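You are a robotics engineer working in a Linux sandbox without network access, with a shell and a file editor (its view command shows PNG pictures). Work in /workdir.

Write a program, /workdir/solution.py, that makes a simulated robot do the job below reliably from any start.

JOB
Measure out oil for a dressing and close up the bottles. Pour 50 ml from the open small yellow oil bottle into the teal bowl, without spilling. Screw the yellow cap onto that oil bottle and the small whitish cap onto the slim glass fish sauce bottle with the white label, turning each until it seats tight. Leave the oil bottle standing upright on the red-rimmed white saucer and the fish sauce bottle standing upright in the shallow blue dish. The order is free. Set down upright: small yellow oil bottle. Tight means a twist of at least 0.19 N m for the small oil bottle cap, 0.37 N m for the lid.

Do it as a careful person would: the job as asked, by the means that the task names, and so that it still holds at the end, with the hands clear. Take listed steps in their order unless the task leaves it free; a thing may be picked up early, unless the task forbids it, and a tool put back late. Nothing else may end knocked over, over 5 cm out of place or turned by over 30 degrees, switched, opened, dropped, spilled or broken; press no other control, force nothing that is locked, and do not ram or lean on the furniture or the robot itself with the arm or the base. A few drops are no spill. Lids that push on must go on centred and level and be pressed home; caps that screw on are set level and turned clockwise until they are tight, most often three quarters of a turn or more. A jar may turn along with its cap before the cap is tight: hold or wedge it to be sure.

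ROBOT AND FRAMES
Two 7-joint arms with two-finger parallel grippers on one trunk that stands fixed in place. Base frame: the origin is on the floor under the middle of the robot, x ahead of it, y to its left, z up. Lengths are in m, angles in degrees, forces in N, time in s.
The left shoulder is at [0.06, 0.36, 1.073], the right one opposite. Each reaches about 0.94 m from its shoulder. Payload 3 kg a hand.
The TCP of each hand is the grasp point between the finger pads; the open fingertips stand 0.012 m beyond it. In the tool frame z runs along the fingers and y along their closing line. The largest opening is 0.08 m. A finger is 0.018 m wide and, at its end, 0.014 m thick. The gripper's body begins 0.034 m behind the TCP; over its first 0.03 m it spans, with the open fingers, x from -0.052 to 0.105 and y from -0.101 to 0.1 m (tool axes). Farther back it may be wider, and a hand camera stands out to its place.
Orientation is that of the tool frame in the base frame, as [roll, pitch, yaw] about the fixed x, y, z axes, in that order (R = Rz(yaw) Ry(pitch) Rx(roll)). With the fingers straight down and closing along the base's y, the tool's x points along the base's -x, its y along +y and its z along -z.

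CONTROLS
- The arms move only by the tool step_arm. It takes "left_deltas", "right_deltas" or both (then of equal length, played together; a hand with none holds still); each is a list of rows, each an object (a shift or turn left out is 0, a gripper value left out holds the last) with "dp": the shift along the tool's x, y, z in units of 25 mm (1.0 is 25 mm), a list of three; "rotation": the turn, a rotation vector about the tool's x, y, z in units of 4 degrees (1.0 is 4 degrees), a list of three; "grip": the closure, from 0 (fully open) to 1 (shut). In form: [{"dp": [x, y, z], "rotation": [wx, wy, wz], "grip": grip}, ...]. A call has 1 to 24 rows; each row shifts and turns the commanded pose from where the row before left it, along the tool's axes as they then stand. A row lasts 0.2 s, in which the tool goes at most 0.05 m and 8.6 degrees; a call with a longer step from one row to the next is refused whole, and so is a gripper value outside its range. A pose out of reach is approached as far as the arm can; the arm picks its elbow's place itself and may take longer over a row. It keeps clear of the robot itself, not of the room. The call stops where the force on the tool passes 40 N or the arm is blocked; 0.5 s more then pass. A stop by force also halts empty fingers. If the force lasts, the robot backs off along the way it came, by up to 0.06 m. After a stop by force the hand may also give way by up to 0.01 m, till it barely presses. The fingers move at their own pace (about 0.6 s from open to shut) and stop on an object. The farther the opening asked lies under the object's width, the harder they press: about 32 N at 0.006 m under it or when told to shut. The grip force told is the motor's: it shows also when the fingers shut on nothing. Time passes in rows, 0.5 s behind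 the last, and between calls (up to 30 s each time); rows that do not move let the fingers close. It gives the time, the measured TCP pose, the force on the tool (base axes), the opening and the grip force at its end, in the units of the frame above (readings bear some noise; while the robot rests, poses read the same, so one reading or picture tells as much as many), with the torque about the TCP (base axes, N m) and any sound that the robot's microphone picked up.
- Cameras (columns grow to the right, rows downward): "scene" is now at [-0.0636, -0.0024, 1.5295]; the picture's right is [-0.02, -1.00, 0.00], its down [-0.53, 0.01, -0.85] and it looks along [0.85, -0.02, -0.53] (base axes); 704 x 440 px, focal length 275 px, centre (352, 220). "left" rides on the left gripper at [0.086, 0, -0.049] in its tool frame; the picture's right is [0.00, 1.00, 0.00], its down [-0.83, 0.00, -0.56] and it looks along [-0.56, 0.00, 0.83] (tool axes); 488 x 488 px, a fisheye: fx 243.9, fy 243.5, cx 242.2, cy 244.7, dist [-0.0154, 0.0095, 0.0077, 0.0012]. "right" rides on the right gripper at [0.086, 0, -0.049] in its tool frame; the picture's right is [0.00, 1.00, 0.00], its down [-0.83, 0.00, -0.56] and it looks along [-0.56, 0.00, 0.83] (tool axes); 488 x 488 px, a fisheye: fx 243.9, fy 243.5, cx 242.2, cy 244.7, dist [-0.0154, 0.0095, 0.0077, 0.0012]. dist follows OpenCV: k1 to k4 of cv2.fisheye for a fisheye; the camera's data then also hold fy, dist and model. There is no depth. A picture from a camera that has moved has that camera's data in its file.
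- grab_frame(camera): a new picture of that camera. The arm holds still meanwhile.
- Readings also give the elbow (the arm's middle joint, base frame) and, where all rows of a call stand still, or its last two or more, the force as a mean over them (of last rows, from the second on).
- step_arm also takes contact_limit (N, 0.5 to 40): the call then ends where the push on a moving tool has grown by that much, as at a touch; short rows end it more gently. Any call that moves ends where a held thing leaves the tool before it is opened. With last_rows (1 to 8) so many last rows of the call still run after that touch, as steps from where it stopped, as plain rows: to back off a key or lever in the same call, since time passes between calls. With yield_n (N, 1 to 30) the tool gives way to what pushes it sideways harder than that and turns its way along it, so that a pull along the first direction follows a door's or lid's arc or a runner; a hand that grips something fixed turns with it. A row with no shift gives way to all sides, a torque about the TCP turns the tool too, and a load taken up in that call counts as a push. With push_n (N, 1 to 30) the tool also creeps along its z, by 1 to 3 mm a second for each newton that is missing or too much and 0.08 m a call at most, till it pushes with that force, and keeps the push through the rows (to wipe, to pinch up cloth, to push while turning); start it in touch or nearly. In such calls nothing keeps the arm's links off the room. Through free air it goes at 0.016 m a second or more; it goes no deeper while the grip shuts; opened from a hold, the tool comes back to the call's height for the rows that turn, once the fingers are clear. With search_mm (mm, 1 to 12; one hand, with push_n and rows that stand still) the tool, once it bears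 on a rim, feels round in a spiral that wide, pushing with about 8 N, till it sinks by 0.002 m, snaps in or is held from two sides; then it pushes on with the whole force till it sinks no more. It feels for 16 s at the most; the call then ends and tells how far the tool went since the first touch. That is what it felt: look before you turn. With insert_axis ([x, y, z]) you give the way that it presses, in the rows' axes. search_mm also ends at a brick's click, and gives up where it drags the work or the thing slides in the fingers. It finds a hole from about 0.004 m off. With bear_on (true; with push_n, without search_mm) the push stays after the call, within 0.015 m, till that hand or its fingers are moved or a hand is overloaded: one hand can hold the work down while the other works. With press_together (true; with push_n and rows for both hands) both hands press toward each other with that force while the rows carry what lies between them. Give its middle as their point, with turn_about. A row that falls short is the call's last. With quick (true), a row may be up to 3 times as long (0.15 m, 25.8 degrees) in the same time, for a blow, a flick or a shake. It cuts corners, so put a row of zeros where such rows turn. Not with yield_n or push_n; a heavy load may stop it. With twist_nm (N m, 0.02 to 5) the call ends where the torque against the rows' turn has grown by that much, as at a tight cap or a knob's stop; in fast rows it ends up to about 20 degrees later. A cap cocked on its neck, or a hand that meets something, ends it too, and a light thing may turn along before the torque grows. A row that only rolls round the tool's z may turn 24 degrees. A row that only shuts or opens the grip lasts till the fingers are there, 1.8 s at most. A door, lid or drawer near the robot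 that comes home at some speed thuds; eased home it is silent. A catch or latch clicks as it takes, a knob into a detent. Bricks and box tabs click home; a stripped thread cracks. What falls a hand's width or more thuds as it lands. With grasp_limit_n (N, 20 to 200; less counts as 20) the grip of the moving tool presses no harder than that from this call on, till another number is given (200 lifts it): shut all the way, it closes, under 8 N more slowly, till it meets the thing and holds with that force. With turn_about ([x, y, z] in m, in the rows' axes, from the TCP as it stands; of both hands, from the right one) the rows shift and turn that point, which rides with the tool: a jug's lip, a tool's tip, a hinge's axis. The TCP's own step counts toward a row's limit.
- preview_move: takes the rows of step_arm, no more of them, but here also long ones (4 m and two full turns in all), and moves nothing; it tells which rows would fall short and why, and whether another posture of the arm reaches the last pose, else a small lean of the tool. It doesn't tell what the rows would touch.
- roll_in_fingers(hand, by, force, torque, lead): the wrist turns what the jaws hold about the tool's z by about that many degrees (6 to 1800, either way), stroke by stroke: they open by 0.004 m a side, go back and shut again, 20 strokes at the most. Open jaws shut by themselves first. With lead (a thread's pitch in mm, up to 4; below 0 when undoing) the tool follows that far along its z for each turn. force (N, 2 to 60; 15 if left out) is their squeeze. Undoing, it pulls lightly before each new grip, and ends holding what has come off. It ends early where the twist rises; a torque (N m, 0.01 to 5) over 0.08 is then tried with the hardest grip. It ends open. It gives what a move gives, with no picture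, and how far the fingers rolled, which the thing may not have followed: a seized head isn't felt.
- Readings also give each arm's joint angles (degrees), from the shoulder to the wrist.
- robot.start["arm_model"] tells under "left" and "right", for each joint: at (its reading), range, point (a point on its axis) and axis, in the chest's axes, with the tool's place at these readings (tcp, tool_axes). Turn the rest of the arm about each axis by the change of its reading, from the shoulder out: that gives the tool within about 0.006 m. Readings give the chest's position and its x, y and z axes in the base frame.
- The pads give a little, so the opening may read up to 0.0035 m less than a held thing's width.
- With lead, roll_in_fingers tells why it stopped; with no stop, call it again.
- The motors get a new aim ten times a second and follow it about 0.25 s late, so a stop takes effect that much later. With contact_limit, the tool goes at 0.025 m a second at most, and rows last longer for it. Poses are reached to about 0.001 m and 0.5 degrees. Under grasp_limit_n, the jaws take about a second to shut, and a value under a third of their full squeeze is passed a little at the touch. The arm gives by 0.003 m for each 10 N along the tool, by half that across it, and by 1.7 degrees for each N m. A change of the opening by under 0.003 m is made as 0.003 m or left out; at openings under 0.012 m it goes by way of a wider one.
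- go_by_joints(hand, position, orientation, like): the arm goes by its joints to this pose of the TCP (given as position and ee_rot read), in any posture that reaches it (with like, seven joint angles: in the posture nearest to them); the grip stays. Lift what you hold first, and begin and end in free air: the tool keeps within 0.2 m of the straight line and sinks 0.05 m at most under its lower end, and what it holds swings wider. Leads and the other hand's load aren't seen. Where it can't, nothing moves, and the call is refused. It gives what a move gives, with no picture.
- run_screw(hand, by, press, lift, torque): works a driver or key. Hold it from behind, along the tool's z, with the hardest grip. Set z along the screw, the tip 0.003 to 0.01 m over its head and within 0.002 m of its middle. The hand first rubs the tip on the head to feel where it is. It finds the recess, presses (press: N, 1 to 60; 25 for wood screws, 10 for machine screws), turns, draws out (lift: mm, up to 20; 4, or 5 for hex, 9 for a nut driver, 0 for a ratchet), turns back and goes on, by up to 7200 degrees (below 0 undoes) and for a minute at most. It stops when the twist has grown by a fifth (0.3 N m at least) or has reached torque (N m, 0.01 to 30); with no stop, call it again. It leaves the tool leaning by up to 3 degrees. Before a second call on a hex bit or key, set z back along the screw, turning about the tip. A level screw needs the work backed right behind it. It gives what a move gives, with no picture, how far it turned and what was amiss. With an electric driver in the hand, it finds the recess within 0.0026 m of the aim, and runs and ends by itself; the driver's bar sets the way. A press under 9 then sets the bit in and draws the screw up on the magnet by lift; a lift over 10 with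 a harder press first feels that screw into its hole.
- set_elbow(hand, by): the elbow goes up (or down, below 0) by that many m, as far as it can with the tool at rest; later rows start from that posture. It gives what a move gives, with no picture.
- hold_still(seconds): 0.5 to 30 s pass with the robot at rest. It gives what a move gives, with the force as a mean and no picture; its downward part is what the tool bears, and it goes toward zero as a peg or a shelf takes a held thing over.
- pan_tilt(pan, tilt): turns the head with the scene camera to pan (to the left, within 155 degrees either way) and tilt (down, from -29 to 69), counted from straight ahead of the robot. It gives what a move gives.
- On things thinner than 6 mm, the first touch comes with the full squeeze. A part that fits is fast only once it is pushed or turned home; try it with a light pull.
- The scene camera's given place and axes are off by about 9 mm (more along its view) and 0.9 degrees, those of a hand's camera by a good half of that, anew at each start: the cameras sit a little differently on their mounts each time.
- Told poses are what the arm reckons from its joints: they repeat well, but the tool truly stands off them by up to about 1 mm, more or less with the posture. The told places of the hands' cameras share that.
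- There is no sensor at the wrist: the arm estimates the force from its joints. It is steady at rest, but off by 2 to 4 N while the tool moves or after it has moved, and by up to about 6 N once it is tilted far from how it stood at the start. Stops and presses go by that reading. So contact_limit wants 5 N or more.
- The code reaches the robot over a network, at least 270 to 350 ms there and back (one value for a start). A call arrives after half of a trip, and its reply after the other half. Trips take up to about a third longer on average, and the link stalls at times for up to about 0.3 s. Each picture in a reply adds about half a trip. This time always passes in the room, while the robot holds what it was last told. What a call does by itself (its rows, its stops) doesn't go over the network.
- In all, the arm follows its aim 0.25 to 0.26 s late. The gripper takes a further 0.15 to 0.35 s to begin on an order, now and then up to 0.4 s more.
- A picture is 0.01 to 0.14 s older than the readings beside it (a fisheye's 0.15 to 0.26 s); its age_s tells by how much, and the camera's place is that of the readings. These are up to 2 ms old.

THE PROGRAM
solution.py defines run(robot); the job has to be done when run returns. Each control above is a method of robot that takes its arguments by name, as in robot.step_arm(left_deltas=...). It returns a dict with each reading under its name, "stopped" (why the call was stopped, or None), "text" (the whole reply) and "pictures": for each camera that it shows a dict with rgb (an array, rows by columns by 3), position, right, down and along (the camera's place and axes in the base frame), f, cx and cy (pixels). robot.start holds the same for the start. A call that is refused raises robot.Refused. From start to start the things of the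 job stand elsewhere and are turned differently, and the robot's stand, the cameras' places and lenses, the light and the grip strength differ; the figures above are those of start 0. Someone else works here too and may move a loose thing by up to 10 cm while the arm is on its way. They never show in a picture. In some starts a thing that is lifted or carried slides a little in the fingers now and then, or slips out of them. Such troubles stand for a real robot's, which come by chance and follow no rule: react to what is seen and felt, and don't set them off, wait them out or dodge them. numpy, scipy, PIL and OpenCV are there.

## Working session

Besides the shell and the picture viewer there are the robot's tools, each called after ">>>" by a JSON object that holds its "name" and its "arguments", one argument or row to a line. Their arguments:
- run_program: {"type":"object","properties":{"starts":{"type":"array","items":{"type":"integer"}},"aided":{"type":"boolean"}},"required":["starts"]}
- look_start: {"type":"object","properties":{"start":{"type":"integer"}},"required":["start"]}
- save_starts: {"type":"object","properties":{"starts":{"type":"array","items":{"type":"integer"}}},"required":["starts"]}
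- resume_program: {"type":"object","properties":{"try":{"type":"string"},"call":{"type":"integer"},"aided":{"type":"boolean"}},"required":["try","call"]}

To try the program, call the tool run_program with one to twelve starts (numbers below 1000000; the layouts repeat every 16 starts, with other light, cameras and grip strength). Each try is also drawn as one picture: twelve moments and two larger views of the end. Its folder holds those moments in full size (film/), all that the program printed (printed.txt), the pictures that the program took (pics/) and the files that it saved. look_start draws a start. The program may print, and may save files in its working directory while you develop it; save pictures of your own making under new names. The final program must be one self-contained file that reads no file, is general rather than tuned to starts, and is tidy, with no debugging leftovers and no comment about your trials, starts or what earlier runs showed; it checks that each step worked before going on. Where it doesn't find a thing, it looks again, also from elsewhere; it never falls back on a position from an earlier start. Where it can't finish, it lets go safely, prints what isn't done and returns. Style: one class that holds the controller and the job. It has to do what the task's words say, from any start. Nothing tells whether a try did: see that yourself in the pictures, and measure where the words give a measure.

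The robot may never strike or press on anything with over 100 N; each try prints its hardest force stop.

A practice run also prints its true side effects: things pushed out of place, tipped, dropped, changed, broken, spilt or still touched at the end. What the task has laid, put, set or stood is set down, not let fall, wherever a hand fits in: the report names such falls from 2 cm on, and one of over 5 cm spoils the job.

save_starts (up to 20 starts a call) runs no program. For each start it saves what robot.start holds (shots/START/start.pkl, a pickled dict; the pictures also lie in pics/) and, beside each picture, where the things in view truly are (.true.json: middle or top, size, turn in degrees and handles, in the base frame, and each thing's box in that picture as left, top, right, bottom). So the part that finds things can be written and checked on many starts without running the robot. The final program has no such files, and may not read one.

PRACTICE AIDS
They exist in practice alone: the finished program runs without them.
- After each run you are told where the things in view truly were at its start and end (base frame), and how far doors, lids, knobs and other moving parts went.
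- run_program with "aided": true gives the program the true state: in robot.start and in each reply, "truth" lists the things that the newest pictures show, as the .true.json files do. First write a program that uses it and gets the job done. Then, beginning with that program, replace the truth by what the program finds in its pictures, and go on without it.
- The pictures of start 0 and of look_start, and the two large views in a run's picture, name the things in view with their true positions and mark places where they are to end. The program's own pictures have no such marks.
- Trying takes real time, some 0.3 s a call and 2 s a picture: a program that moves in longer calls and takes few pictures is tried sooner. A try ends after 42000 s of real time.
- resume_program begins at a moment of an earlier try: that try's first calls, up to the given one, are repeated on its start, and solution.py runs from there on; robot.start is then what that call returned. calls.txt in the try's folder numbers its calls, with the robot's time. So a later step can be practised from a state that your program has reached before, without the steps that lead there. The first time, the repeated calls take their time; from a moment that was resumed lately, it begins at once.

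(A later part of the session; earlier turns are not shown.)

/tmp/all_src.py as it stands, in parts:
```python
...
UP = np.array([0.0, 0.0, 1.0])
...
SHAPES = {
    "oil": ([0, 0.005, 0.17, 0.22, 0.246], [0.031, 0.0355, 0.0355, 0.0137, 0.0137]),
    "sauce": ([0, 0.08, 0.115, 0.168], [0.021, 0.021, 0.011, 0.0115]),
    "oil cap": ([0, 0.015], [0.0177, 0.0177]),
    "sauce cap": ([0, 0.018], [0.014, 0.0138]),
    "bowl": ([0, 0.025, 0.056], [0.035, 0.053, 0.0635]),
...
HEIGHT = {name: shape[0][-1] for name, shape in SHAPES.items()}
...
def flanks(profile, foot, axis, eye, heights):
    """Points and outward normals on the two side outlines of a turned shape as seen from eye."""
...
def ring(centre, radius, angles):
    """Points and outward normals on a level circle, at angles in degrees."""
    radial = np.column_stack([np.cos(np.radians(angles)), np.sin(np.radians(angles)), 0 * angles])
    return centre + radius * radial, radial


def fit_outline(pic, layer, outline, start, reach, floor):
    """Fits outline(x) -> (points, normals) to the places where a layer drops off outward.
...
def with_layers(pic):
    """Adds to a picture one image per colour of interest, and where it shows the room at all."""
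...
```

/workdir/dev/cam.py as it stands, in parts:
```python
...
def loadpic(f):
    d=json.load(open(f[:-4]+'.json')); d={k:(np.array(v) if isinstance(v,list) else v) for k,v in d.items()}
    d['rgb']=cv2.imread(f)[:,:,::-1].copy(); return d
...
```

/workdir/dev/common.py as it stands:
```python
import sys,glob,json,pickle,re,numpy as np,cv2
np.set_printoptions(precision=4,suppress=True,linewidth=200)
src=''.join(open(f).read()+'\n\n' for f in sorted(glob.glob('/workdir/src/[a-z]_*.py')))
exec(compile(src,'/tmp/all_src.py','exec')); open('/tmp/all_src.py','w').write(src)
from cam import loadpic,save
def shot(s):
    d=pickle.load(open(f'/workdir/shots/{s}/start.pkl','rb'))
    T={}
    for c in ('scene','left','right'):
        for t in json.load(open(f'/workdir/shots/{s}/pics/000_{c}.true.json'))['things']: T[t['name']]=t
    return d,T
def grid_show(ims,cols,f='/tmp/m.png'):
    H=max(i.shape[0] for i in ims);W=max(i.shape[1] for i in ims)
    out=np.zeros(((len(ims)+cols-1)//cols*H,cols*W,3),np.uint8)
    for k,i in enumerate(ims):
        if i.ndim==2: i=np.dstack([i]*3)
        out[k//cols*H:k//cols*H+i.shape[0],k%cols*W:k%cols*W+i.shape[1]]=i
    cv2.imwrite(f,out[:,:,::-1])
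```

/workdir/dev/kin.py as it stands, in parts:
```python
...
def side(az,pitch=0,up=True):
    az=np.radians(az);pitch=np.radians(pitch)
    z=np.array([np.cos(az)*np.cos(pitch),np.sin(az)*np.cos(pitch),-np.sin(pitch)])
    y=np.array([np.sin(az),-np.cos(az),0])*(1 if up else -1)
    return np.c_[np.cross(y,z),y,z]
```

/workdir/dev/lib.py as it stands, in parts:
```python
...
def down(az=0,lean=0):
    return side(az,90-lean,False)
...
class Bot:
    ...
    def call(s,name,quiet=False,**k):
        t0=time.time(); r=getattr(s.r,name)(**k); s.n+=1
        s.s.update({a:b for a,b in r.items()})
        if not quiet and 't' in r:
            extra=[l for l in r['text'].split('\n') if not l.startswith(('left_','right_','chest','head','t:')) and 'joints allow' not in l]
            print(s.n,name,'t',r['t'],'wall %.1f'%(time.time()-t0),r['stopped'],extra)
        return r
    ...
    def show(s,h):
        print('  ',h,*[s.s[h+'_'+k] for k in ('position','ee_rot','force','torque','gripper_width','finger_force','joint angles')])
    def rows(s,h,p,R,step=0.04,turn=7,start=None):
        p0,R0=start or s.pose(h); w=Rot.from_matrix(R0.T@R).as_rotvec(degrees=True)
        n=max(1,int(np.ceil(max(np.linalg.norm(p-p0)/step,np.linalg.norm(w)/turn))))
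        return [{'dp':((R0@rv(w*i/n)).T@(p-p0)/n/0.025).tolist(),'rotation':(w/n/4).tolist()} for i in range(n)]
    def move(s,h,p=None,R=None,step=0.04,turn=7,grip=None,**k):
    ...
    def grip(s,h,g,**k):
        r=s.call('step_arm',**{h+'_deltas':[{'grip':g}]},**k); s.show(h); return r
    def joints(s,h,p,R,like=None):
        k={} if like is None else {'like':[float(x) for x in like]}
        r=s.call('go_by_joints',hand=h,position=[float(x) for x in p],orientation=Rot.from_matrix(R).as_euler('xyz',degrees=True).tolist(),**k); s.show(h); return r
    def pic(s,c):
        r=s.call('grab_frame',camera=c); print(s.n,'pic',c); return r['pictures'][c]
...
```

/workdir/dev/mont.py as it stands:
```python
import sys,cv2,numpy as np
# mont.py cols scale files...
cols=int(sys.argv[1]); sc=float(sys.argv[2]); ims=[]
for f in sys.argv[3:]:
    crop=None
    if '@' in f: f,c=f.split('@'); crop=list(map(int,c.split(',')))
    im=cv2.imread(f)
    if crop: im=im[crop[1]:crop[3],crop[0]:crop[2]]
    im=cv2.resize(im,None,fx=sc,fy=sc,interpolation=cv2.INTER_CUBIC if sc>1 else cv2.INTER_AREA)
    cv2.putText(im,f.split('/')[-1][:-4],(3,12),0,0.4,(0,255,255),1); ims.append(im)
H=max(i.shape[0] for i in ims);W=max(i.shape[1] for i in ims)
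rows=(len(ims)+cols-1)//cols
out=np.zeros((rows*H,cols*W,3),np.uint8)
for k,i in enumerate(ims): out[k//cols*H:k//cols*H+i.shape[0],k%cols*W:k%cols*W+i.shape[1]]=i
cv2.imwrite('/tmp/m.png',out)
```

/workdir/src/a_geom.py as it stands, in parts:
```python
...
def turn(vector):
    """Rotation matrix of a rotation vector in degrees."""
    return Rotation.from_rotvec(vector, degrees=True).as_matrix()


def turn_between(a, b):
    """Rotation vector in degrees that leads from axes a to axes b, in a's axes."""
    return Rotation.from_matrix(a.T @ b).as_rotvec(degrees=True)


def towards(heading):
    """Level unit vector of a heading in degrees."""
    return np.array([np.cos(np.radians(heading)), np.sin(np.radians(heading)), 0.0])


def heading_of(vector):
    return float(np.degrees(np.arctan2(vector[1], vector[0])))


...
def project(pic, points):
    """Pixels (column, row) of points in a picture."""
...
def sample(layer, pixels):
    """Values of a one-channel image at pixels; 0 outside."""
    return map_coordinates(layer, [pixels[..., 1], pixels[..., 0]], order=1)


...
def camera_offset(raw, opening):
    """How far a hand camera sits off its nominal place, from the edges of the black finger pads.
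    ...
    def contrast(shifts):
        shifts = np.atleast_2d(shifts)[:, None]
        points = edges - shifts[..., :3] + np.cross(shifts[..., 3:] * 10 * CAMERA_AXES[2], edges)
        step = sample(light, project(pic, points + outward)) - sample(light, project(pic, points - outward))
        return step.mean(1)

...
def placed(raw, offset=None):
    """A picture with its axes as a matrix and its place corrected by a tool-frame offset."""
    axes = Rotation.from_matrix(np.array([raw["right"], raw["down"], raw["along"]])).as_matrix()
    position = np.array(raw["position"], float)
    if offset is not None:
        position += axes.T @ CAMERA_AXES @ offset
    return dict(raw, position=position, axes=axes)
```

>>> {"name": "run_program", "arguments": {
  "starts": [0,16,32,48,64,80,96,112,128,144,160,176],
  "aided": true
}}

```text
start 0: the program ran to its end; ended at 14 s after 12 calls; force stops 0; side effects: none; picture: runs/008_start0/film.png
truly, at the start (base frame, m): fish sauce bottle middle [0.726, -0.148, 1.004], turned 133.0 degrees; shallow dish middle [0.702, -0.275, 0.935], turned -84.0 degrees; small oil bottle middle [0.784, 0.139, 1.043], turned -130.0 degrees; cheese bowl middle [0.815, -0.03, 0.948], turned -95.0 degrees; saucer middle [0.757, 0.45, 0.927], turned -124.0 degrees; lid middle [0.635, -0.15, 0.929], turned -95.0 degrees
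truly, at the end (base frame, m): fish sauce bottle middle [0.726, -0.148, 1.004], turned 133.0 degrees; shallow dish middle [0.702, -0.275, 0.935], turned -84.0 degrees; small oil bottle middle [0.784, 0.139, 1.043], turned -130.0 degrees; cheese bowl middle [0.815, -0.03, 0.948], turned -95.0 degrees; small oil bottle cap middle [0.702, 0.175, 0.927], turned -95.0 degrees; tall plastic tub middle [1.023, 0.058, 1.056], turned -95.0 degrees; tall tub lid middle [1.023, 0.058, 1.196], turned -95.0 degrees; lid middle [0.635, -0.15, 0.929], turned -95.0 degrees; colander middle [0.836, 0.094, 0.606], turned -95.0 degrees; blender plug middle [1.098, 0.457, 0.941], turned 167.0 degrees
wall 41 [0.784 0.139 1.043]

start 16: the program ran to its end; ended at 15 s after 12 calls; force stops 0; side effects: none; picture: runs/008_start16/film.png
truly, at the start (base frame, m): fish sauce bottle middle [0.726, -0.148, 1.004], turned 133.0 degrees; shallow dish middle [0.702, -0.275, 0.935], turned -84.0 degrees; small oil bottle middle [0.784, 0.139, 1.043], turned -130.0 degrees; cheese bowl middle [0.815, -0.03, 0.948], turned -95.0 degrees; saucer middle [0.757, 0.45, 0.927], turned -124.0 degrees
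truly, at the end (base frame, m): fish sauce bottle middle [0.726, -0.148, 1.004], turned 133.0 degrees; shallow dish middle [0.702, -0.275, 0.935], turned -84.0 degrees; small oil bottle middle [0.784, 0.139, 1.043], turned -130.0 degrees; cheese bowl middle [0.815, -0.03, 0.948], turned -95.0 degrees; small oil bottle cap middle [0.702, 0.175, 0.927], turned -95.0 degrees; tall plastic tub middle [1.023, 0.058, 1.056], turned -95.0 degrees; tall tub lid middle [1.023, 0.058, 1.196], turned -95.0 degrees; lid middle [0.635, -0.15, 0.929], turned -95.0 degrees; colander middle [0.836, 0.094, 0.606], turned -95.0 degrees; blender plug middle [1.098, 0.457, 0.941], turned 167.0 degrees
wall 47 [0.784 0.139 1.043]

start 32: the program ran to its end; ended at 14 s after 12 calls; force stops 0; side effects: none; picture: runs/008_start32/film.png
truly, at the start (base frame, m): fish sauce bottle middle [0.726, -0.148, 1.004], turned 133.0 degrees; shallow dish middle [0.703, -0.274, 0.935], turned -84.0 degrees; small oil bottle middle [0.784, 0.139, 1.043], turned -130.0 degrees; cheese bowl middle [0.815, -0.03, 0.948], turned -95.0 degrees; saucer middle [0.757, 0.451, 0.927], turned -124.0 degrees; small oil bottle cap middle [0.702, 0.175, 0.927], turned -95.0 degrees
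truly, at the end (base frame, m): fish sauce bottle middle [0.726, -0.148, 1.004], turned 133.0 degrees; shallow dish middle [0.703, -0.274, 0.935], turned -84.0 degrees; small oil bottle middle [0.784, 0.139, 1.043], turned -130.0 degrees; cheese bowl middle [0.815, -0.03, 0.948], turned -95.0 degrees; small oil bottle cap middle [0.702, 0.175, 0.927], turned -95.0 degrees; tall plastic tub middle [1.023, 0.058, 1.056], turned -95.0 degrees; tall tub lid middle [1.023, 0.058, 1.196], turned -95.0 degrees; lid middle [0.635, -0.15, 0.929], turned -95.0 degrees; colander middle [0.836, 0.094, 0.606], turned -95.0 degrees; blender plug middle [1.098, 0.457, 0.941], turned 167.0 degrees
wall 42 [0.784 0.139 1.043]

start 48: the program ran to its end; ended at 14 s after 12 calls; force stops 0; side effects: none; picture: runs/008_start48/film.png
truly, at the start (base frame, m): fish sauce bottle middle [0.726, -0.148, 1.004], turned 133.0 degrees; shallow dish middle [0.703, -0.274, 0.935], turned -84.0 degrees; small oil bottle middle [0.784, 0.139, 1.043], turned -130.0 degrees; cheese bowl middle [0.815, -0.03, 0.948], turned -95.0 degrees; saucer middle [0.757, 0.451, 0.927], turned -124.0 degrees; lid middle [0.635, -0.15, 0.929], turned -95.0 degrees; small oil bottle cap middle [0.702, 0.175, 0.927], turned -95.0 degrees
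truly, at the end (base frame, m): fish sauce bottle middle [0.726, -0.148, 1.004], turned 133.0 degrees; shallow dish middle [0.703, -0.274, 0.935], turned -84.0 degrees; small oil bottle middle [0.784, 0.139, 1.043], turned -130.0 degrees; cheese bowl middle [0.815, -0.03, 0.948], turned -95.0 degrees; small oil bottle cap middle [0.702, 0.175, 0.927], turned -95.0 degrees; tall plastic tub middle [1.023, 0.058, 1.056], turned -95.0 degrees; tall tub lid middle [1.023, 0.058, 1.196], turned -95.0 degrees; lid middle [0.635, -0.15, 0.929], turned -95.0 degrees; colander middle [0.836, 0.094, 0.606], turned -95.0 degrees; blender plug middle [1.098, 0.457, 0.941], turned 167.0 degrees
wall 38 [0.784 0.139 1.043]

start 64: the program ran to its end; ended at 14 s after 12 calls; force stops 0; side effects: none; picture: runs/008_start64/film.png
truly, at the start (base frame, m): fish sauce bottle middle [0.726, -0.148, 1.004], turned 133.0 degrees; shallow dish middle [0.702, -0.275, 0.935], turned -84.0 degrees; small oil bottle middle [0.784, 0.139, 1.043], turned -130.0 degrees; cheese bowl middle [0.815, -0.03, 0.948], turned -95.0 degrees; saucer middle [0.757, 0.45, 0.927], turned -124.0 degrees; lid middle [0.635, -0.15, 0.929], turned -95.0 degrees; small oil bottle cap middle [0.702, 0.175, 0.927], turned -95.0 degrees
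truly, at the end (base frame, m): fish sauce bottle middle [0.726, -0.148, 1.004], turned 133.0 degrees; shallow dish middle [0.702, -0.275, 0.935], turned -84.0 degrees; small oil bottle middle [0.784, 0.139, 1.043], turned -130.0 degrees; cheese bowl middle [0.815, -0.03, 0.948], turned -95.0 degrees; small oil bottle cap middle [0.702, 0.175, 0.927], turned -95.0 degrees; tall plastic tub middle [1.023, 0.058, 1.056], turned -95.0 degrees; tall tub lid middle [1.023, 0.058, 1.196], turned -95.0 degrees; lid middle [0.635, -0.15, 0.929], turned -95.0 degrees; colander middle [0.836, 0.094, 0.606], turned -95.0 degrees; blender plug middle [1.098, 0.457, 0.941], turned 167.0 degrees
wall 40 [0.784 0.139 1.043]

start 80: the program ran to its end; ended at 14 s after 12 calls; force stops 0; side effects: none; picture: runs/008_start80/film.png
truly, at the start (base frame, m): fish sauce bottle middle [0.726, -0.148, 1.004], turned 133.0 degrees; shallow dish middle [0.703, -0.274, 0.935], turned -84.0 degrees; small oil bottle middle [0.784, 0.139, 1.043], turned -130.0 degrees; cheese bowl middle [0.815, -0.03, 0.948], turned -95.0 degrees; saucer middle [0.757, 0.451, 0.927], turned -124.0 degrees; lid middle [0.635, -0.15, 0.929], turned -95.0 degrees
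truly, at the end (base frame, m): fish sauce bottle middle [0.726, -0.148, 1.004], turned 133.0 degrees; shallow dish middle [0.703, -0.274, 0.935], turned -84.0 degrees; small oil bottle middle [0.784, 0.139, 1.043], turned -130.0 degrees; cheese bowl middle [0.815, -0.03, 0.948], turned -95.0 degrees; small oil bottle cap middle [0.702, 0.175, 0.927], turned -95.0 degrees; tall plastic tub middle [1.023, 0.058, 1.056], turned -95.0 degrees; tall tub lid middle [1.023, 0.058, 1.196], turned -95.0 degrees; lid middle [0.635, -0.15, 0.929], turned -95.0 degrees; colander middle [0.836, 0.094, 0.606], turned -95.0 degrees; blender plug middle [1.098, 0.457, 0.941], turned 167.0 degrees
wall 42 [0.784 0.139 1.043]

start 96: the program ran to its end; ended at 14 s after 12 calls; force stops 0; side effects: none; picture: runs/008_start96/film.png
truly, at the start (base frame, m): fish sauce bottle middle [0.726, -0.148, 1.004], turned 133.0 degrees; shallow dish middle [0.703, -0.274, 0.935], turned -84.0 degrees; small oil bottle middle [0.784, 0.139, 1.043], turned -130.0 degrees; cheese bowl middle [0.815, -0.03, 0.948], turned -95.0 degrees; saucer middle [0.757, 0.451, 0.927], turned -124.0 degrees; lid middle [0.635, -0.15, 0.929], turned -95.0 degrees
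truly, at the end (base frame, m): fish sauce bottle middle [0.726, -0.148, 1.004], turned 133.0 degrees; shallow dish middle [0.703, -0.274, 0.935], turned -84.0 degrees; small oil bottle middle [0.784, 0.139, 1.043], turned -130.0 degrees; cheese bowl middle [0.815, -0.03, 0.948], turned -95.0 degrees; small oil bottle cap middle [0.702, 0.175, 0.927], turned -95.0 degrees; tall plastic tub middle [1.023, 0.058, 1.056], turned -95.0 degrees; tall tub lid middle [1.023, 0.058, 1.196], turned -95.0 degrees; lid middle [0.635, -0.15, 0.929], turned -95.0 degrees; colander middle [0.836, 0.094, 0.606], turned -95.0 degrees; blender plug middle [1.098, 0.457, 0.941], turned 167.0 degrees
wall 45 [0.784 0.139 1.043]

start 112: the program ran to its end; ended at 13 s after 12 calls; force stops 0; side effects: none; picture: runs/008_start112/film.png
truly, at the start (base frame, m): fish sauce bottle middle [0.726, -0.148, 1.004], turned 133.0 degrees; shallow dish middle [0.702, -0.275, 0.935], turned -84.0 degrees; small oil bottle middle [0.784, 0.139, 1.043], turned -130.0 degrees; cheese bowl middle [0.815, -0.03, 0.948], turned -95.0 degrees; saucer middle [0.757, 0.45, 0.927], turned -124.0 degrees
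truly, at the end (base frame, m): fish sauce bottle middle [0.726, -0.148, 1.004], turned 133.0 degrees; shallow dish middle [0.702, -0.275, 0.935], turned -84.0 degrees; small oil bottle middle [0.784, 0.139, 1.043], turned -130.0 degrees; cheese bowl middle [0.815, -0.03, 0.948], turned -95.0 degrees; small oil bottle cap middle [0.702, 0.175, 0.927], turned -95.0 degrees; tall plastic tub middle [1.023, 0.058, 1.056], turned -95.0 degrees; tall tub lid middle [1.023, 0.058, 1.196], turned -95.0 degrees; lid middle [0.635, -0.15, 0.929], turned -95.0 degrees; colander middle [0.836, 0.094, 0.606], turned -95.0 degrees; blender plug middle [1.098, 0.457, 0.941], turned 167.0 degrees
wall 41 [0.784 0.139 1.043]

start 128: the program ran to its end; ended at 15 s after 12 calls; force stops 0; side effects: none; picture: runs/008_start128/film.png
truly, at the start (base frame, m): fish sauce bottle middle [0.726, -0.148, 1.004], turned 133.0 degrees; shallow dish middle [0.703, -0.274, 0.935], turned -84.0 degrees; small oil bottle middle [0.784, 0.139, 1.043], turned -130.0 degrees; cheese bowl middle [0.815, -0.03, 0.948], turned -95.0 degrees; saucer middle [0.757, 0.451, 0.927], turned -124.0 degrees; small oil bottle cap middle [0.702, 0.175, 0.927], turned -95.0 degrees
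truly, at the end (base frame, m): fish sauce bottle middle [0.726, -0.148, 1.004], turned 133.0 degrees; shallow dish middle [0.703, -0.274, 0.935], turned -84.0 degrees; small oil bottle middle [0.784, 0.139, 1.043], turned -130.0 degrees; cheese bowl middle [0.815, -0.03, 0.948], turned -95.0 degrees; small oil bottle cap middle [0.702, 0.175, 0.927], turned -95.0 degrees; tall plastic tub middle [1.023, 0.058, 1.056], turned -95.0 degrees; tall tub lid middle [1.023, 0.058, 1.196], turned -95.0 degrees; lid middle [0.635, -0.15, 0.929], turned -95.0 degrees; colander middle [0.836, 0.094, 0.606], turned -95.0 degrees; blender plug middle [1.098, 0.457, 0.941], turned 167.0 degrees
wall 39 [0.784 0.139 1.043]

start 144: the program ran to its end; ended at 14 s after 12 calls; force stops 0; side effects: none; picture: runs/008_start144/film.png
truly, at the start (base frame, m): fish sauce bottle middle [0.726, -0.148, 1.004], turned 133.0 degrees; shallow dish middle [0.703, -0.274, 0.935], turned -84.0 degrees; small oil bottle middle [0.784, 0.139, 1.043], turned -130.0 degrees; cheese bowl middle [0.815, -0.03, 0.948], turned -95.0 degrees; saucer middle [0.757, 0.451, 0.927], turned -124.0 degrees; lid middle [0.635, -0.15, 0.929], turned -95.0 degrees
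truly, at the end (base frame, m): fish sauce bottle middle [0.726, -0.148, 1.004], turned 133.0 degrees; shallow dish middle [0.703, -0.274, 0.935], turned -84.0 degrees; small oil bottle middle [0.784, 0.139, 1.043], turned -130.0 degrees; cheese bowl middle [0.815, -0.03, 0.948], turned -95.0 degrees; small oil bottle cap middle [0.702, 0.175, 0.927], turned -95.0 degrees; tall plastic tub middle [1.023, 0.058, 1.056], turned -95.0 degrees; tall tub lid middle [1.023, 0.058, 1.196], turned -95.0 degrees; lid middle [0.635, -0.15, 0.929], turned -95.0 degrees; colander middle [0.836, 0.094, 0.606], turned -95.0 degrees; blender plug middle [1.098, 0.457, 0.941], turned 167.0 degrees
wall 41 [0.784 0.139 1.043]

start 160: the program ran to its end; ended at 13 s after 12 calls; force stops 0; side effects: none; picture: runs/008_start160/film.png
truly, at the start (base frame, m): fish sauce bottle middle [0.726, -0.148, 1.004], turned 133.0 degrees; shallow dish middle [0.703, -0.274, 0.935], turned -84.0 degrees; small oil bottle middle [0.784, 0.139, 1.043], turned -130.0 degrees; cheese bowl middle [0.815, -0.03, 0.948], turned -95.0 degrees; saucer middle [0.757, 0.451, 0.927], turned -124.0 degrees
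truly, at the end (base frame, m): fish sauce bottle middle [0.726, -0.148, 1.004], turned 133.0 degrees; shallow dish middle [0.703, -0.274, 0.935], turned -84.0 degrees; small oil bottle middle [0.784, 0.139, 1.043], turned -130.0 degrees; cheese bowl middle [0.815, -0.03, 0.948], turned -95.0 degrees; small oil bottle cap middle [0.702, 0.175, 0.927], turned -95.0 degrees; tall plastic tub middle [1.023, 0.058, 1.056], turned -95.0 degrees; tall tub lid middle [1.023, 0.058, 1.196], turned -95.0 degrees; lid middle [0.635, -0.15, 0.929], turned -95.0 degrees; colander middle [0.836, 0.094, 0.606], turned -95.0 degrees; blender plug middle [1.098, 0.457, 0.941], turned 167.0 degrees
wall 41 [0.784 0.139 1.043]

start 176: the program ran to its end; ended at 15 s after 12 calls; force stops 0; side effects: none; picture: runs/008_start176/film.png
truly, at the start (base frame, m): fish sauce bottle middle [0.726, -0.148, 1.004], turned 133.0 degrees; shallow dish middle [0.702, -0.275, 0.935], turned -84.0 degrees; small oil bottle middle [0.784, 0.139, 1.043], turned -130.0 degrees; cheese bowl middle [0.815, -0.03, 0.948], turned -95.0 degrees; saucer middle [0.757, 0.45, 0.927], turned -124.0 degrees; lid middle [0.635, -0.15, 0.929], turned -95.0 degrees
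truly, at the end (base frame, m): fish sauce bottle middle [0.726, -0.148, 1.004], turned 133.0 degrees; shallow dish middle [0.702, -0.275, 0.935], turned -84.0 degrees; small oil bottle middle [0.784, 0.139, 1.043], turned -130.0 degrees; cheese bowl middle [0.815, -0.03, 0.948], turned -95.0 degrees; small oil bottle cap middle [0.702, 0.175, 0.927], turned -95.0 degrees; tall plastic tub middle [1.023, 0.058, 1.056], turned -95.0 degrees; tall tub lid middle [1.023, 0.058, 1.196], turned -95.0 degrees; lid middle [0.635, -0.15, 0.929], turned -95.0 degrees; colander middle [0.836, 0.094, 0.606], turned -95.0 degrees; blender plug middle [1.098, 0.457, 0.941], turned 167.0 degrees
wall 46 [0.784 0.139 1.043]
```

```bash
cd /workdir; ls runs/008_start0/pics | grep png | tr '\n' ' '
cat > src/d_oil.py <<'EOF'
def bore(height):
    """Inner radius of the oil bottle at a height."""
    return np.interp(height, *SHAPES["oil"]) - 0.0018


def oil_volume(level):
    """Millilitres in the upright oil bottle that is filled to a level."""
    return float(np.pi * np.mean(bore(np.linspace(0.002, level, 200)) ** 2) * (level - 0.002) * 1e6)


def brim_tilt(volume):
    """Tilt in degrees at which so much oil just reaches the bottle's lip."""
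    heights = np.linspace(0.002, HEIGHT["oil"], 300)
    radius = bore(heights)
    tilts = np.arange(100.0, 40.0, -0.5)
    surface = radius[-1] - (HEIGHT["oil"] - heights) / np.tan(np.radians(tilts[:, None]))
    x = np.clip(surface / radius, -1, 1)
    kept = np.mean(radius ** 2 * (np.arccos(x) - x * np.sqrt(1 - x * x)), 1) * np.ptp(heights) * 1e6
    return float(np.interp(volume, kept, tilts))


def fit_oil_bottle(pic, foot):
    """The foot of the upright oil bottle from its side outlines, and the share of these that was found."""
    heights = np.r_[np.arange(0.02, 0.166, 0.004), np.arange(0.176, 0.216, 0.004)]

    def outline(x):
        return flanks(SHAPES["oil"], np.r_[x, foot[2]], UP, pic["position"], heights)

    x, share = fit_outline(pic, pic["yellow"], outline, foot[:2], (16, 6, 3), 0.1)
    return np.r_[x, foot[2]], share


def oil_level(pic, foot):
    """Height of the oil in the standing bottle, from the dark line round its surface, and that line's contrast."""
    facing = heading_of(foot - pic["position"])
    angles = facing + np.r_[np.linspace(-60, 60, 41), np.linspace(120, 240, 41)]
    levels = np.arange(0.06, 0.205, 0.0002)
    radial = ring(np.zeros(3), 1.0, angles)[0]
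    pixels = project(pic, foot + levels[:, None, None] * UP + bore(levels)[:, None, None] * radial)
    return levels,sample(pic["dark"], pixels)
EOF
cat > dev/t8.py <<'EOF'
from common import *
import os
ims=[]
for s in (0,16,32,48,64,80,96,112,128,144,160,176):
    D=f'/workdir/runs/008_start{s}/pics/'; fs=sorted(glob.glob(D+'*_left.png'))
    off,c=camera_offset(loadpic(fs[0]),0.08); line=f'{s} {off*1000} {c:.2f}'
    row=[]
    for f in fs[1:]:
        p=with_layers(placed(loadpic(f),off)); foot,sh=fit_oil_bottle(p,np.array([0.784,0.139,0.92]))
        line+=' | %.1f %.1f %.2f'%((foot[0]-0.784)*1000,(foot[1]-0.139)*1000,sh)
        lv,v=oil_level(p,foot); v=v-cv2.blur(v,(1,101)); row.append(np.clip(128-v[::-2]*900,0,255).astype(np.uint8)[:,::2])
    ims.append(np.pad(np.hstack(row),4)); print(line)
grid_show(ims,6)
EOF
cd dev; python t8.py
```

```text
000_left.png 000_right.png 000_scene.png 003_left.png 006_left.png 008_left.png 010_left.png 013_left.png 0 [ 1.3711 -0.342   2.5823] 1.09 | -0.4 2.6 1.00 | -0.4 2.5 0.95 | -0.3 2.3 0.96 | 0.2 1.5 0.96 | -0.3 1.1 0.70
16 [-1.2197 -5.3139  4.912 ] 1.05 | -0.4 2.9 0.92 | 0.4 2.3 0.91 | -0.0 2.5 0.90 | 0.0 2.0 0.83 | -0.1 3.1 0.56
32 [ 2.5171 -3.0532  1.8481] 1.00 | -0.7 3.4 0.99 | -0.6 2.1 0.91 | -0.4 2.3 0.93 | -0.1 1.6 0.90 | 0.2 2.2 0.67
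48 [1.2893 3.6605 4.9474] 1.06 | -0.2 3.3 0.91 | -0.0 1.9 0.76 | -0.2 3.0 0.83 | 0.2 0.6 0.71 | -0.9 0.4 0.45
64 [-3.2928 -3.7758  2.6967] 1.07 | -0.6 2.4 0.97 | -0.3 2.0 0.91 | -0.3 1.8 0.93 | 0.2 1.5 0.89 | 0.5 1.1 0.59
80 [-1.995  -2.4146 -0.3215] 0.97 | -1.4 3.9 0.90 | -0.7 3.1 0.84 | -0.7 3.5 0.84 | -0.2 2.8 0.78 | 1.1 1.8 0.30
96 [ 1.9662  4.3819 -8.2954] 1.07 | -0.7 4.7 0.94 | -0.3 3.1 0.79 | -0.3 3.9 0.84 | 0.0 2.4 0.77 | 0.0 2.4 0.35
112 [2.5209 0.9896 2.3196] 1.05 | -1.1 2.4 1.00 | -0.8 2.1 0.94 | -0.2 2.4 0.92 | -0.2 1.8 0.95 | 0.4 2.2 0.66
128 [ 3.7538  3.4737 -4.2695] 1.07 | -0.3 3.0 1.00 | 0.1 2.6 0.94 | -0.2 2.8 1.00 | -0.1 1.9 0.93 | -0.3 1.2 0.56
144 [-2.3449 -1.2976 -0.8086] 1.04 | -1.0 3.6 0.95 | -0.5 2.6 0.89 | -0.3 3.1 0.90 | 0.4 1.8 0.78 | 1.3 1.7 0.29
160 [-1.17   -1.7477  3.7855] 1.09 | -1.9 3.3 0.89 | -1.3 3.2 0.71 | -1.3 3.6 0.82 | -0.8 2.4 0.68 | -0.6 1.8 0.40
176 [ 3.9052 -2.7921 -5.1059] 0.94 | -0.6 2.4 0.99 | -0.5 2.4 0.93 | -0.2 2.3 0.93 | -0.2 2.3 0.92 | -0.2 1.7 0.64
```

View /tmp/m.png

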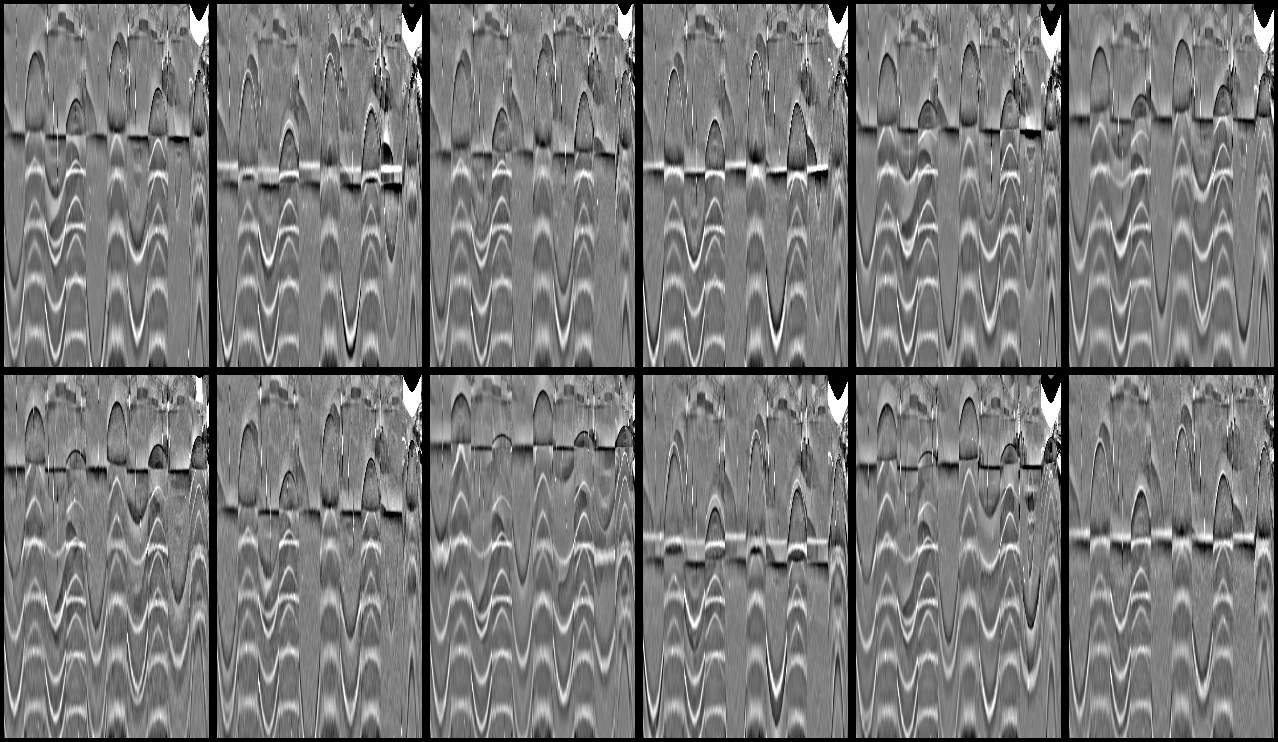

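```bash
cd /workdir/runs; python ../dev/mont.py 4 1.5 008_start{16,48,144,128}/pics/006_left.png@130,60,360,330 008_start{16,48,144,128}/pics/010_left.png@130,60,360,330
```

```text
[ WARN:0@0.058] global loadsave.cpp:275 findDecoder imread_('008_start16/pics/010_left.png'): can't open/read file: check file path/integrity
Traceback (most recent call last):
  File "/workdir/runs/../dev/mont.py", line 8, in <module>
    if crop: im=im[crop[1]:crop[3],crop[0]:crop[2]]
                ~~^^^^^^^^^^^^^^^^^^^^^^^^^^^^^^^^^
TypeError: 'NoneType' object is not subscriptable
```

View /tmp/m.png

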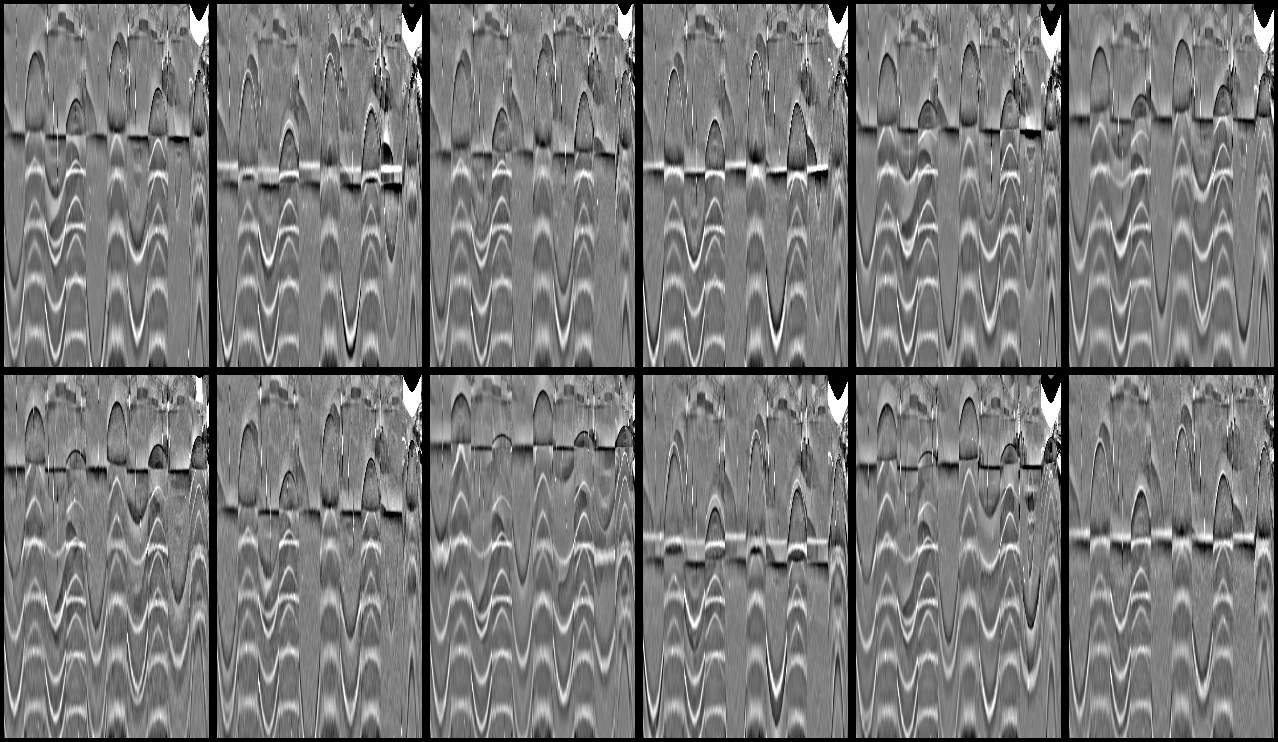

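```bash
cd /workdir/runs; P(){ ls $1/pics/*_$2.png | sed -n "$3p"; }; L=""; for k in 3 4; do for s in 16 48 144 128; do L="$L $(P 008_start$s left $k)@110,40,380,330"; done; done; python ../dev/mont.py 4 1.3 $L && echo ok
```

```text
ok
```

View /tmp/m.png

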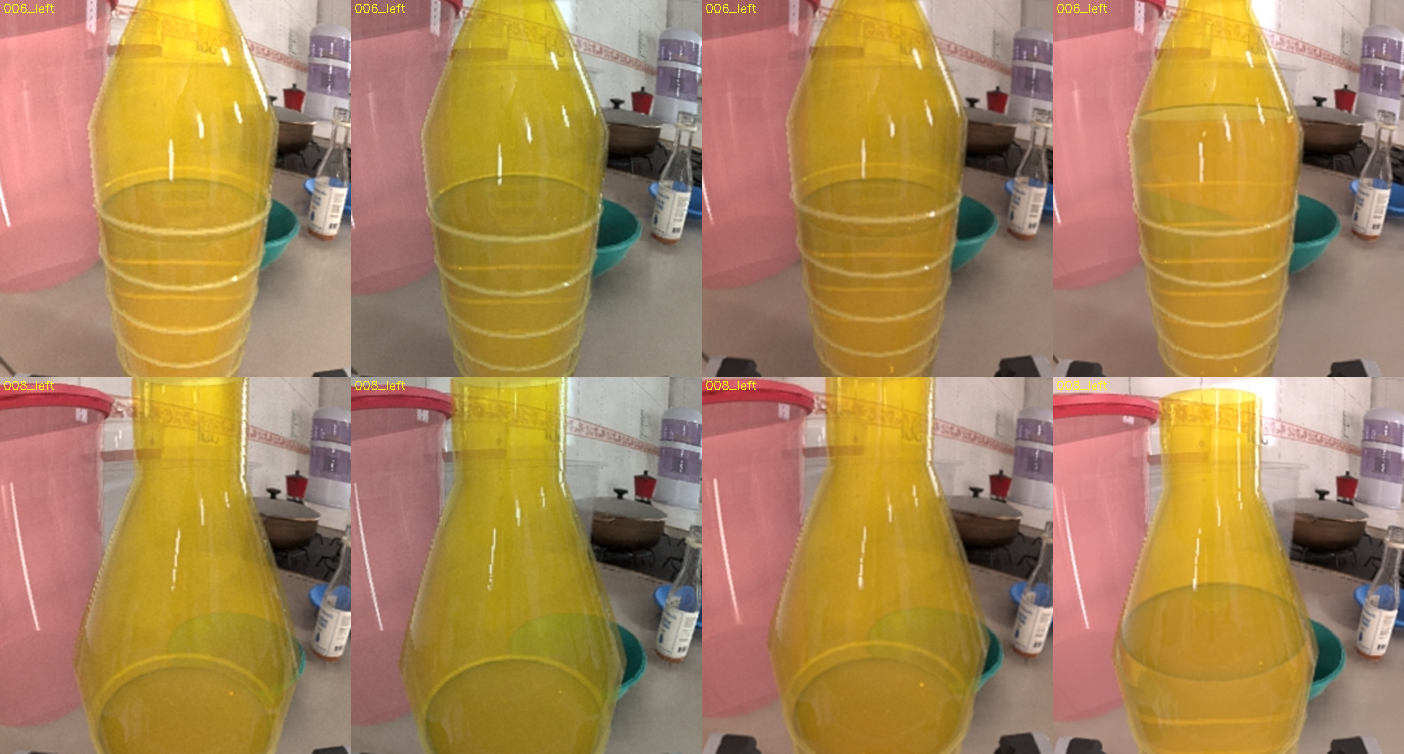

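```bash
cd /workdir; python - <<'EOF'
s=open('src/d_oil.py').read()
s=s[:s.index('def oil_level')]+'''def oil_level(pic, foot):
    """Height of the oil in the standing bottle, from the dark far rim of its surface, and that rim's contrast."""
    step = 0.0001
    levels = np.arange(0.05, min(0.21, pic["position"][2] - foot[2]), step)
    radial = ring(np.zeros(3), 1.0, heading_of(foot - pic["position"]) + np.linspace(-55, 55, 61))[0]
    dark = sample(pic["dark"], project(pic, foot + levels[:, None, None] * UP + bore(levels)[:, None, None] * radial))
    above = np.max([dark[k:len(dark) - 60 + k] for k in range(20, 60, 5)], 0)
    contrast = np.quantile(dark[:-60] - above, 0.35, axis=1)
    rim = 10 + contrast[10:].argmax()
    near = np.arange(rim - 5, rim + 25)
    fall = np.median(dark[near - 4] - dark[near + 4], 1)
    weight = np.clip(fall - 0.6 * fall.max(), 1e-9, None)
    return float(weight @ levels[near] / weight.sum()), float(contrast[rim])
'''
open('src/d_oil.py','w').write(s)
EOF
cat > dev/t8.py <<'EOF'
from common import *
for s in (0,16,32,48,64,80,96,112,128,144,160,176):
    D=f'/workdir/runs/008_start{s}/pics/'; fs=sorted(glob.glob(D+'*_left.png'))
    off,c=camera_offset(loadpic(fs[0]),0.08); line=f'{s:3d}'
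    for f in fs[1:]:
        p=with_layers(placed(loadpic(f),off)); foot,sh=fit_oil_bottle(p,np.array([0.784,0.139,0.92]))
        lv,c=oil_level(p,foot); line+=' | %.2f %.3f'%(lv*1000,c)
    print(line,' %.0f ml %.1f'%(oil_volume(lv),brim_tilt(oil_volume(lv))))
EOF
cd dev; python t8.py
```

```text
  0 | 153.53 0.079 | 152.76 0.146 | 152.95 0.083 | 152.27 0.189 | 151.85 0.214  534 ml 79.0
 16 | 134.29 0.052 | 133.11 0.160 | 134.17 0.043 | 133.10 0.077 | 132.95 0.208  466 ml 81.4
 32 | 146.43 0.049 | 145.71 0.123 | 146.61 0.045 | 145.50 0.160 | 145.43 0.069  511 ml 79.9
 48 | 139.02 0.078 | 137.65 0.171 | 139.29 0.069 | 137.75 0.194 | 138.27 0.228  485 ml 80.8
 64 | 155.92 0.120 | 155.25 0.142 | 155.52 0.086 | 154.88 0.170 | 154.43 0.384  543 ml 78.6
 80 | 160.46 0.115 | 159.11 0.114 | 159.98 0.113 | 159.21 0.141 | 159.11 0.180  559 ml 77.8
 96 | 168.49 0.148 | 167.78 0.133 | 168.16 0.171 | 167.24 0.181 | 167.17 0.217  588 ml 76.0
112 | 152.19 0.071 | 151.11 0.131 | 151.26 0.064 | 150.75 0.189 | 150.25 0.295  528 ml 79.2
128 | 178.02 0.116 | 176.52 0.123 | 176.97 0.133 | 176.37 0.165 | 176.19 0.202  618 ml 73.4
144 | 132.14 0.047 | 130.44 0.151 | 131.74 0.039 | 130.03 0.091 | 130.02 0.076  456 ml 81.8
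160 | 169.53 0.139 | 168.25 0.120 | 169.95 0.157 | 168.62 0.170 | 168.76 0.313  594 ml 75.6
176 | 139.65 0.089 | 138.40 0.155 | 139.67 0.094 | 138.20 0.171 | 138.25 0.108  485 ml 80.8
```

```bash
cd /workdir/runs; for s in 0 16 32 48 64 80 96 112 128 144 160 176; do echo $s $(stat -c '%w' 008_start$s/log.txt | cut -c12-19) $(stat -c '%y' 008_start$s/log.txt | cut -c12-19) $(stat -c '%y' 008_start$s/film.png | cut -c12-19); done; cat 008_start0/log.txt | cut -c1-200 | head -8
```

```text
0 16:21:30 16:22:11 00:00:00
16 16:21:30 16:22:17 00:00:00
32 16:20:53 16:21:35 00:00:00
48 16:22:03 16:22:41 00:00:00
64 16:21:27 16:22:07 00:00:00
80 16:20:53 16:21:35 00:00:00
96 16:20:53 16:21:38 00:00:00
112 16:20:52 16:21:33 00:00:00
128 16:22:02 16:22:41 00:00:00
144 16:20:52 16:21:33 00:00:00
160 16:21:28 16:22:09 00:00:00
176 16:21:28 16:22:14 00:00:00
1 go_by_joints t 3.3 wall 8.2 None []
   left [0.7338, 0.2258, 1.2203] [-148.2, -90.0, -92.0] [2.8, 2.7, -0.7] [-0.02, -0.14, -0.33] 0.0799 0.1 [-17.3, 8.9, 17.6, 109.4, 102.8, 62.7, 58.3]
2 step_arm t 5.0 wall 4.7 None []
   left [0.7441, 0.2077, 1.0705] [-58.5, -89.7, 178.8] [4.2, 2.5, -1.9] [0.14, -0.16, -0.62] 0.0799 0.1 [-15.5, 22.4, 17.8, 111.3, 108.4, 63.5, 40.6]
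3 pic left
4 step_arm t 6.7 wall 3.6 None []
   left [0.7434, 0.2085, 1.0198] [148.7, -89.8, -29.0] [3.8, 2.6, -1.0] [0.33, 0.17, -0.4] 0.0799 0.0 [-17.1, 28.0, 19.3, 110.8, 107.6, 64.0, 36.3]
5 pic left
```

```bash
cd /workdir; cat > solution.py <<'EOF'
import sys,os
sys.path.insert(0,'/workdir/dev')
from lib import *
import common as C
PLAN={0:[(-3,2),(4,10)],16:[(3,10),(3,15)],32:[(4,5),(4,10)],48:[(5,5),(5,2)],64:[(3.5,10),(3.5,5)],80:[(4,10),(4,2)],96:[(3,10),(5,5)],
112:[(6,2),(3,5)],128:[(4,10),(3,10)],144:[(4,10),(3.5,15)],160:[(4,5),(2.5,15)],176:[(3.5,15),(4.5,10)]}
def run(robot):
    so=sys.stdout; sys.stdout=open('log.txt','w',buffering=1); t0=time.time(); out=[]
    s=int(os.getcwd().split('start')[-1]); b=Bot(robot); h='left'
    T={t['name']:np.array(t['centre']) for t in robot.start['truth']}
    oil=T['small oil bottle']; bowl=T['cheese bowl']*[1,1,0]+[0,0,0.92]; R=side(-50); f=R[:,2]; foot=np.array([oil[0],oil[1],0.92])
    off=C.camera_offset(robot.start['pictures'][h],0.08)[0]
    def at(back,z): return foot-back*f+[0,0,z]
    def follow(poses,**k):
        p0,R0=b.pose(h); rows=[]
        for p,Rn in poses:
            rows.append({'dp':(R0.T@(p-p0)/0.025).tolist(),'rotation':(C.turn_between(R0,Rn)/4).tolist()}); p0,R0=p,Rn
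        r=b.call('step_arm',left_deltas=rows,**k); b.show(h); return r
    def gauge():
        p=C.with_layers(C.placed(b.pic(h),off)); ft,sh=C.fit_oil_bottle(p,foot); lv,c=C.oil_level(p,ft)
        print('GAUGE',ft,sh,lv,c,C.oil_volume(lv)); return ft,lv
    b.joints(h,at(0.1,0.3),R,like=[2,33,6,101,116,62,39])
    b.move('right',[bowl[0]-0.06,bowl[1]-0.10,1.13],down(60,10))
    b.move(h,at(0.08,0.15),R); foot,lv=gauge()
    gz=max(0.08,lv+0.04-0.086)
    b.move(h,at(0.04,gz),R); foot,lv=gauge(); vol=C.oil_volume(lv); out.append('lv %.4f'%lv)
    d=C.towards(-85); ax=np.cross(C.UP,d)
    def pose(t):
        Q=C.turn(ax*t); c,sn=np.cos(np.radians(t)),np.sin(np.radians(t))
        mouth=bowl-(0.02+0.146*(1-sn))*d+[0,0,max(0.025+0.246*c+0.036*sn,0.095)]
        return mouth-0.146*Q@C.UP-0.004*Q@f,Q@R
    for over,n in PLAN[s]:
        brim=C.brim_tilt(vol); print('POUR',over,n,brim)
        b.move(h,at(0.004,0.1),R,step=0.02); b.grip(h,1.0,grasp_limit_n=30); b.pic(h)
        b.move(h,at(0.004,0.125),R,step=0.0125); b.move(h,*pose(0),step=0.02); b.pic(h)
        follow([pose(t) for t in np.linspace(0,brim-8,17)[1:]]); b.pic(h)
        top=brim+over
        follow([pose(t) for t in list(np.linspace(brim-8,top,6)[1:])+[top]*n+[top-3,top-7,top-11,top-14]]); b.pic('right')
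        follow([pose(t) for t in np.linspace(top-14,0,12)[1:]]); b.pic(h)
        b.move(h,at(0.004,0.105),R,step=0.02)
        b.move(h,at(0.004,0.097),R,step=0.004,contact_limit=8); b.grip(h,0.0)
        b.move(h,at(0.04,gz),R,step=0.02); foot,lv=gauge(); v2=C.oil_volume(lv); b.pic('right')
        out.append('(%.1f %d: %.1f)'%(over,n,vol-v2)); vol=v2
    for k in range(4): b.call('hold_still',seconds=1.5)
    gauge()
    sys.stdout=so; print('wall',round(time.time()-t0),*out)
EOF
```

```text
(no output)
```

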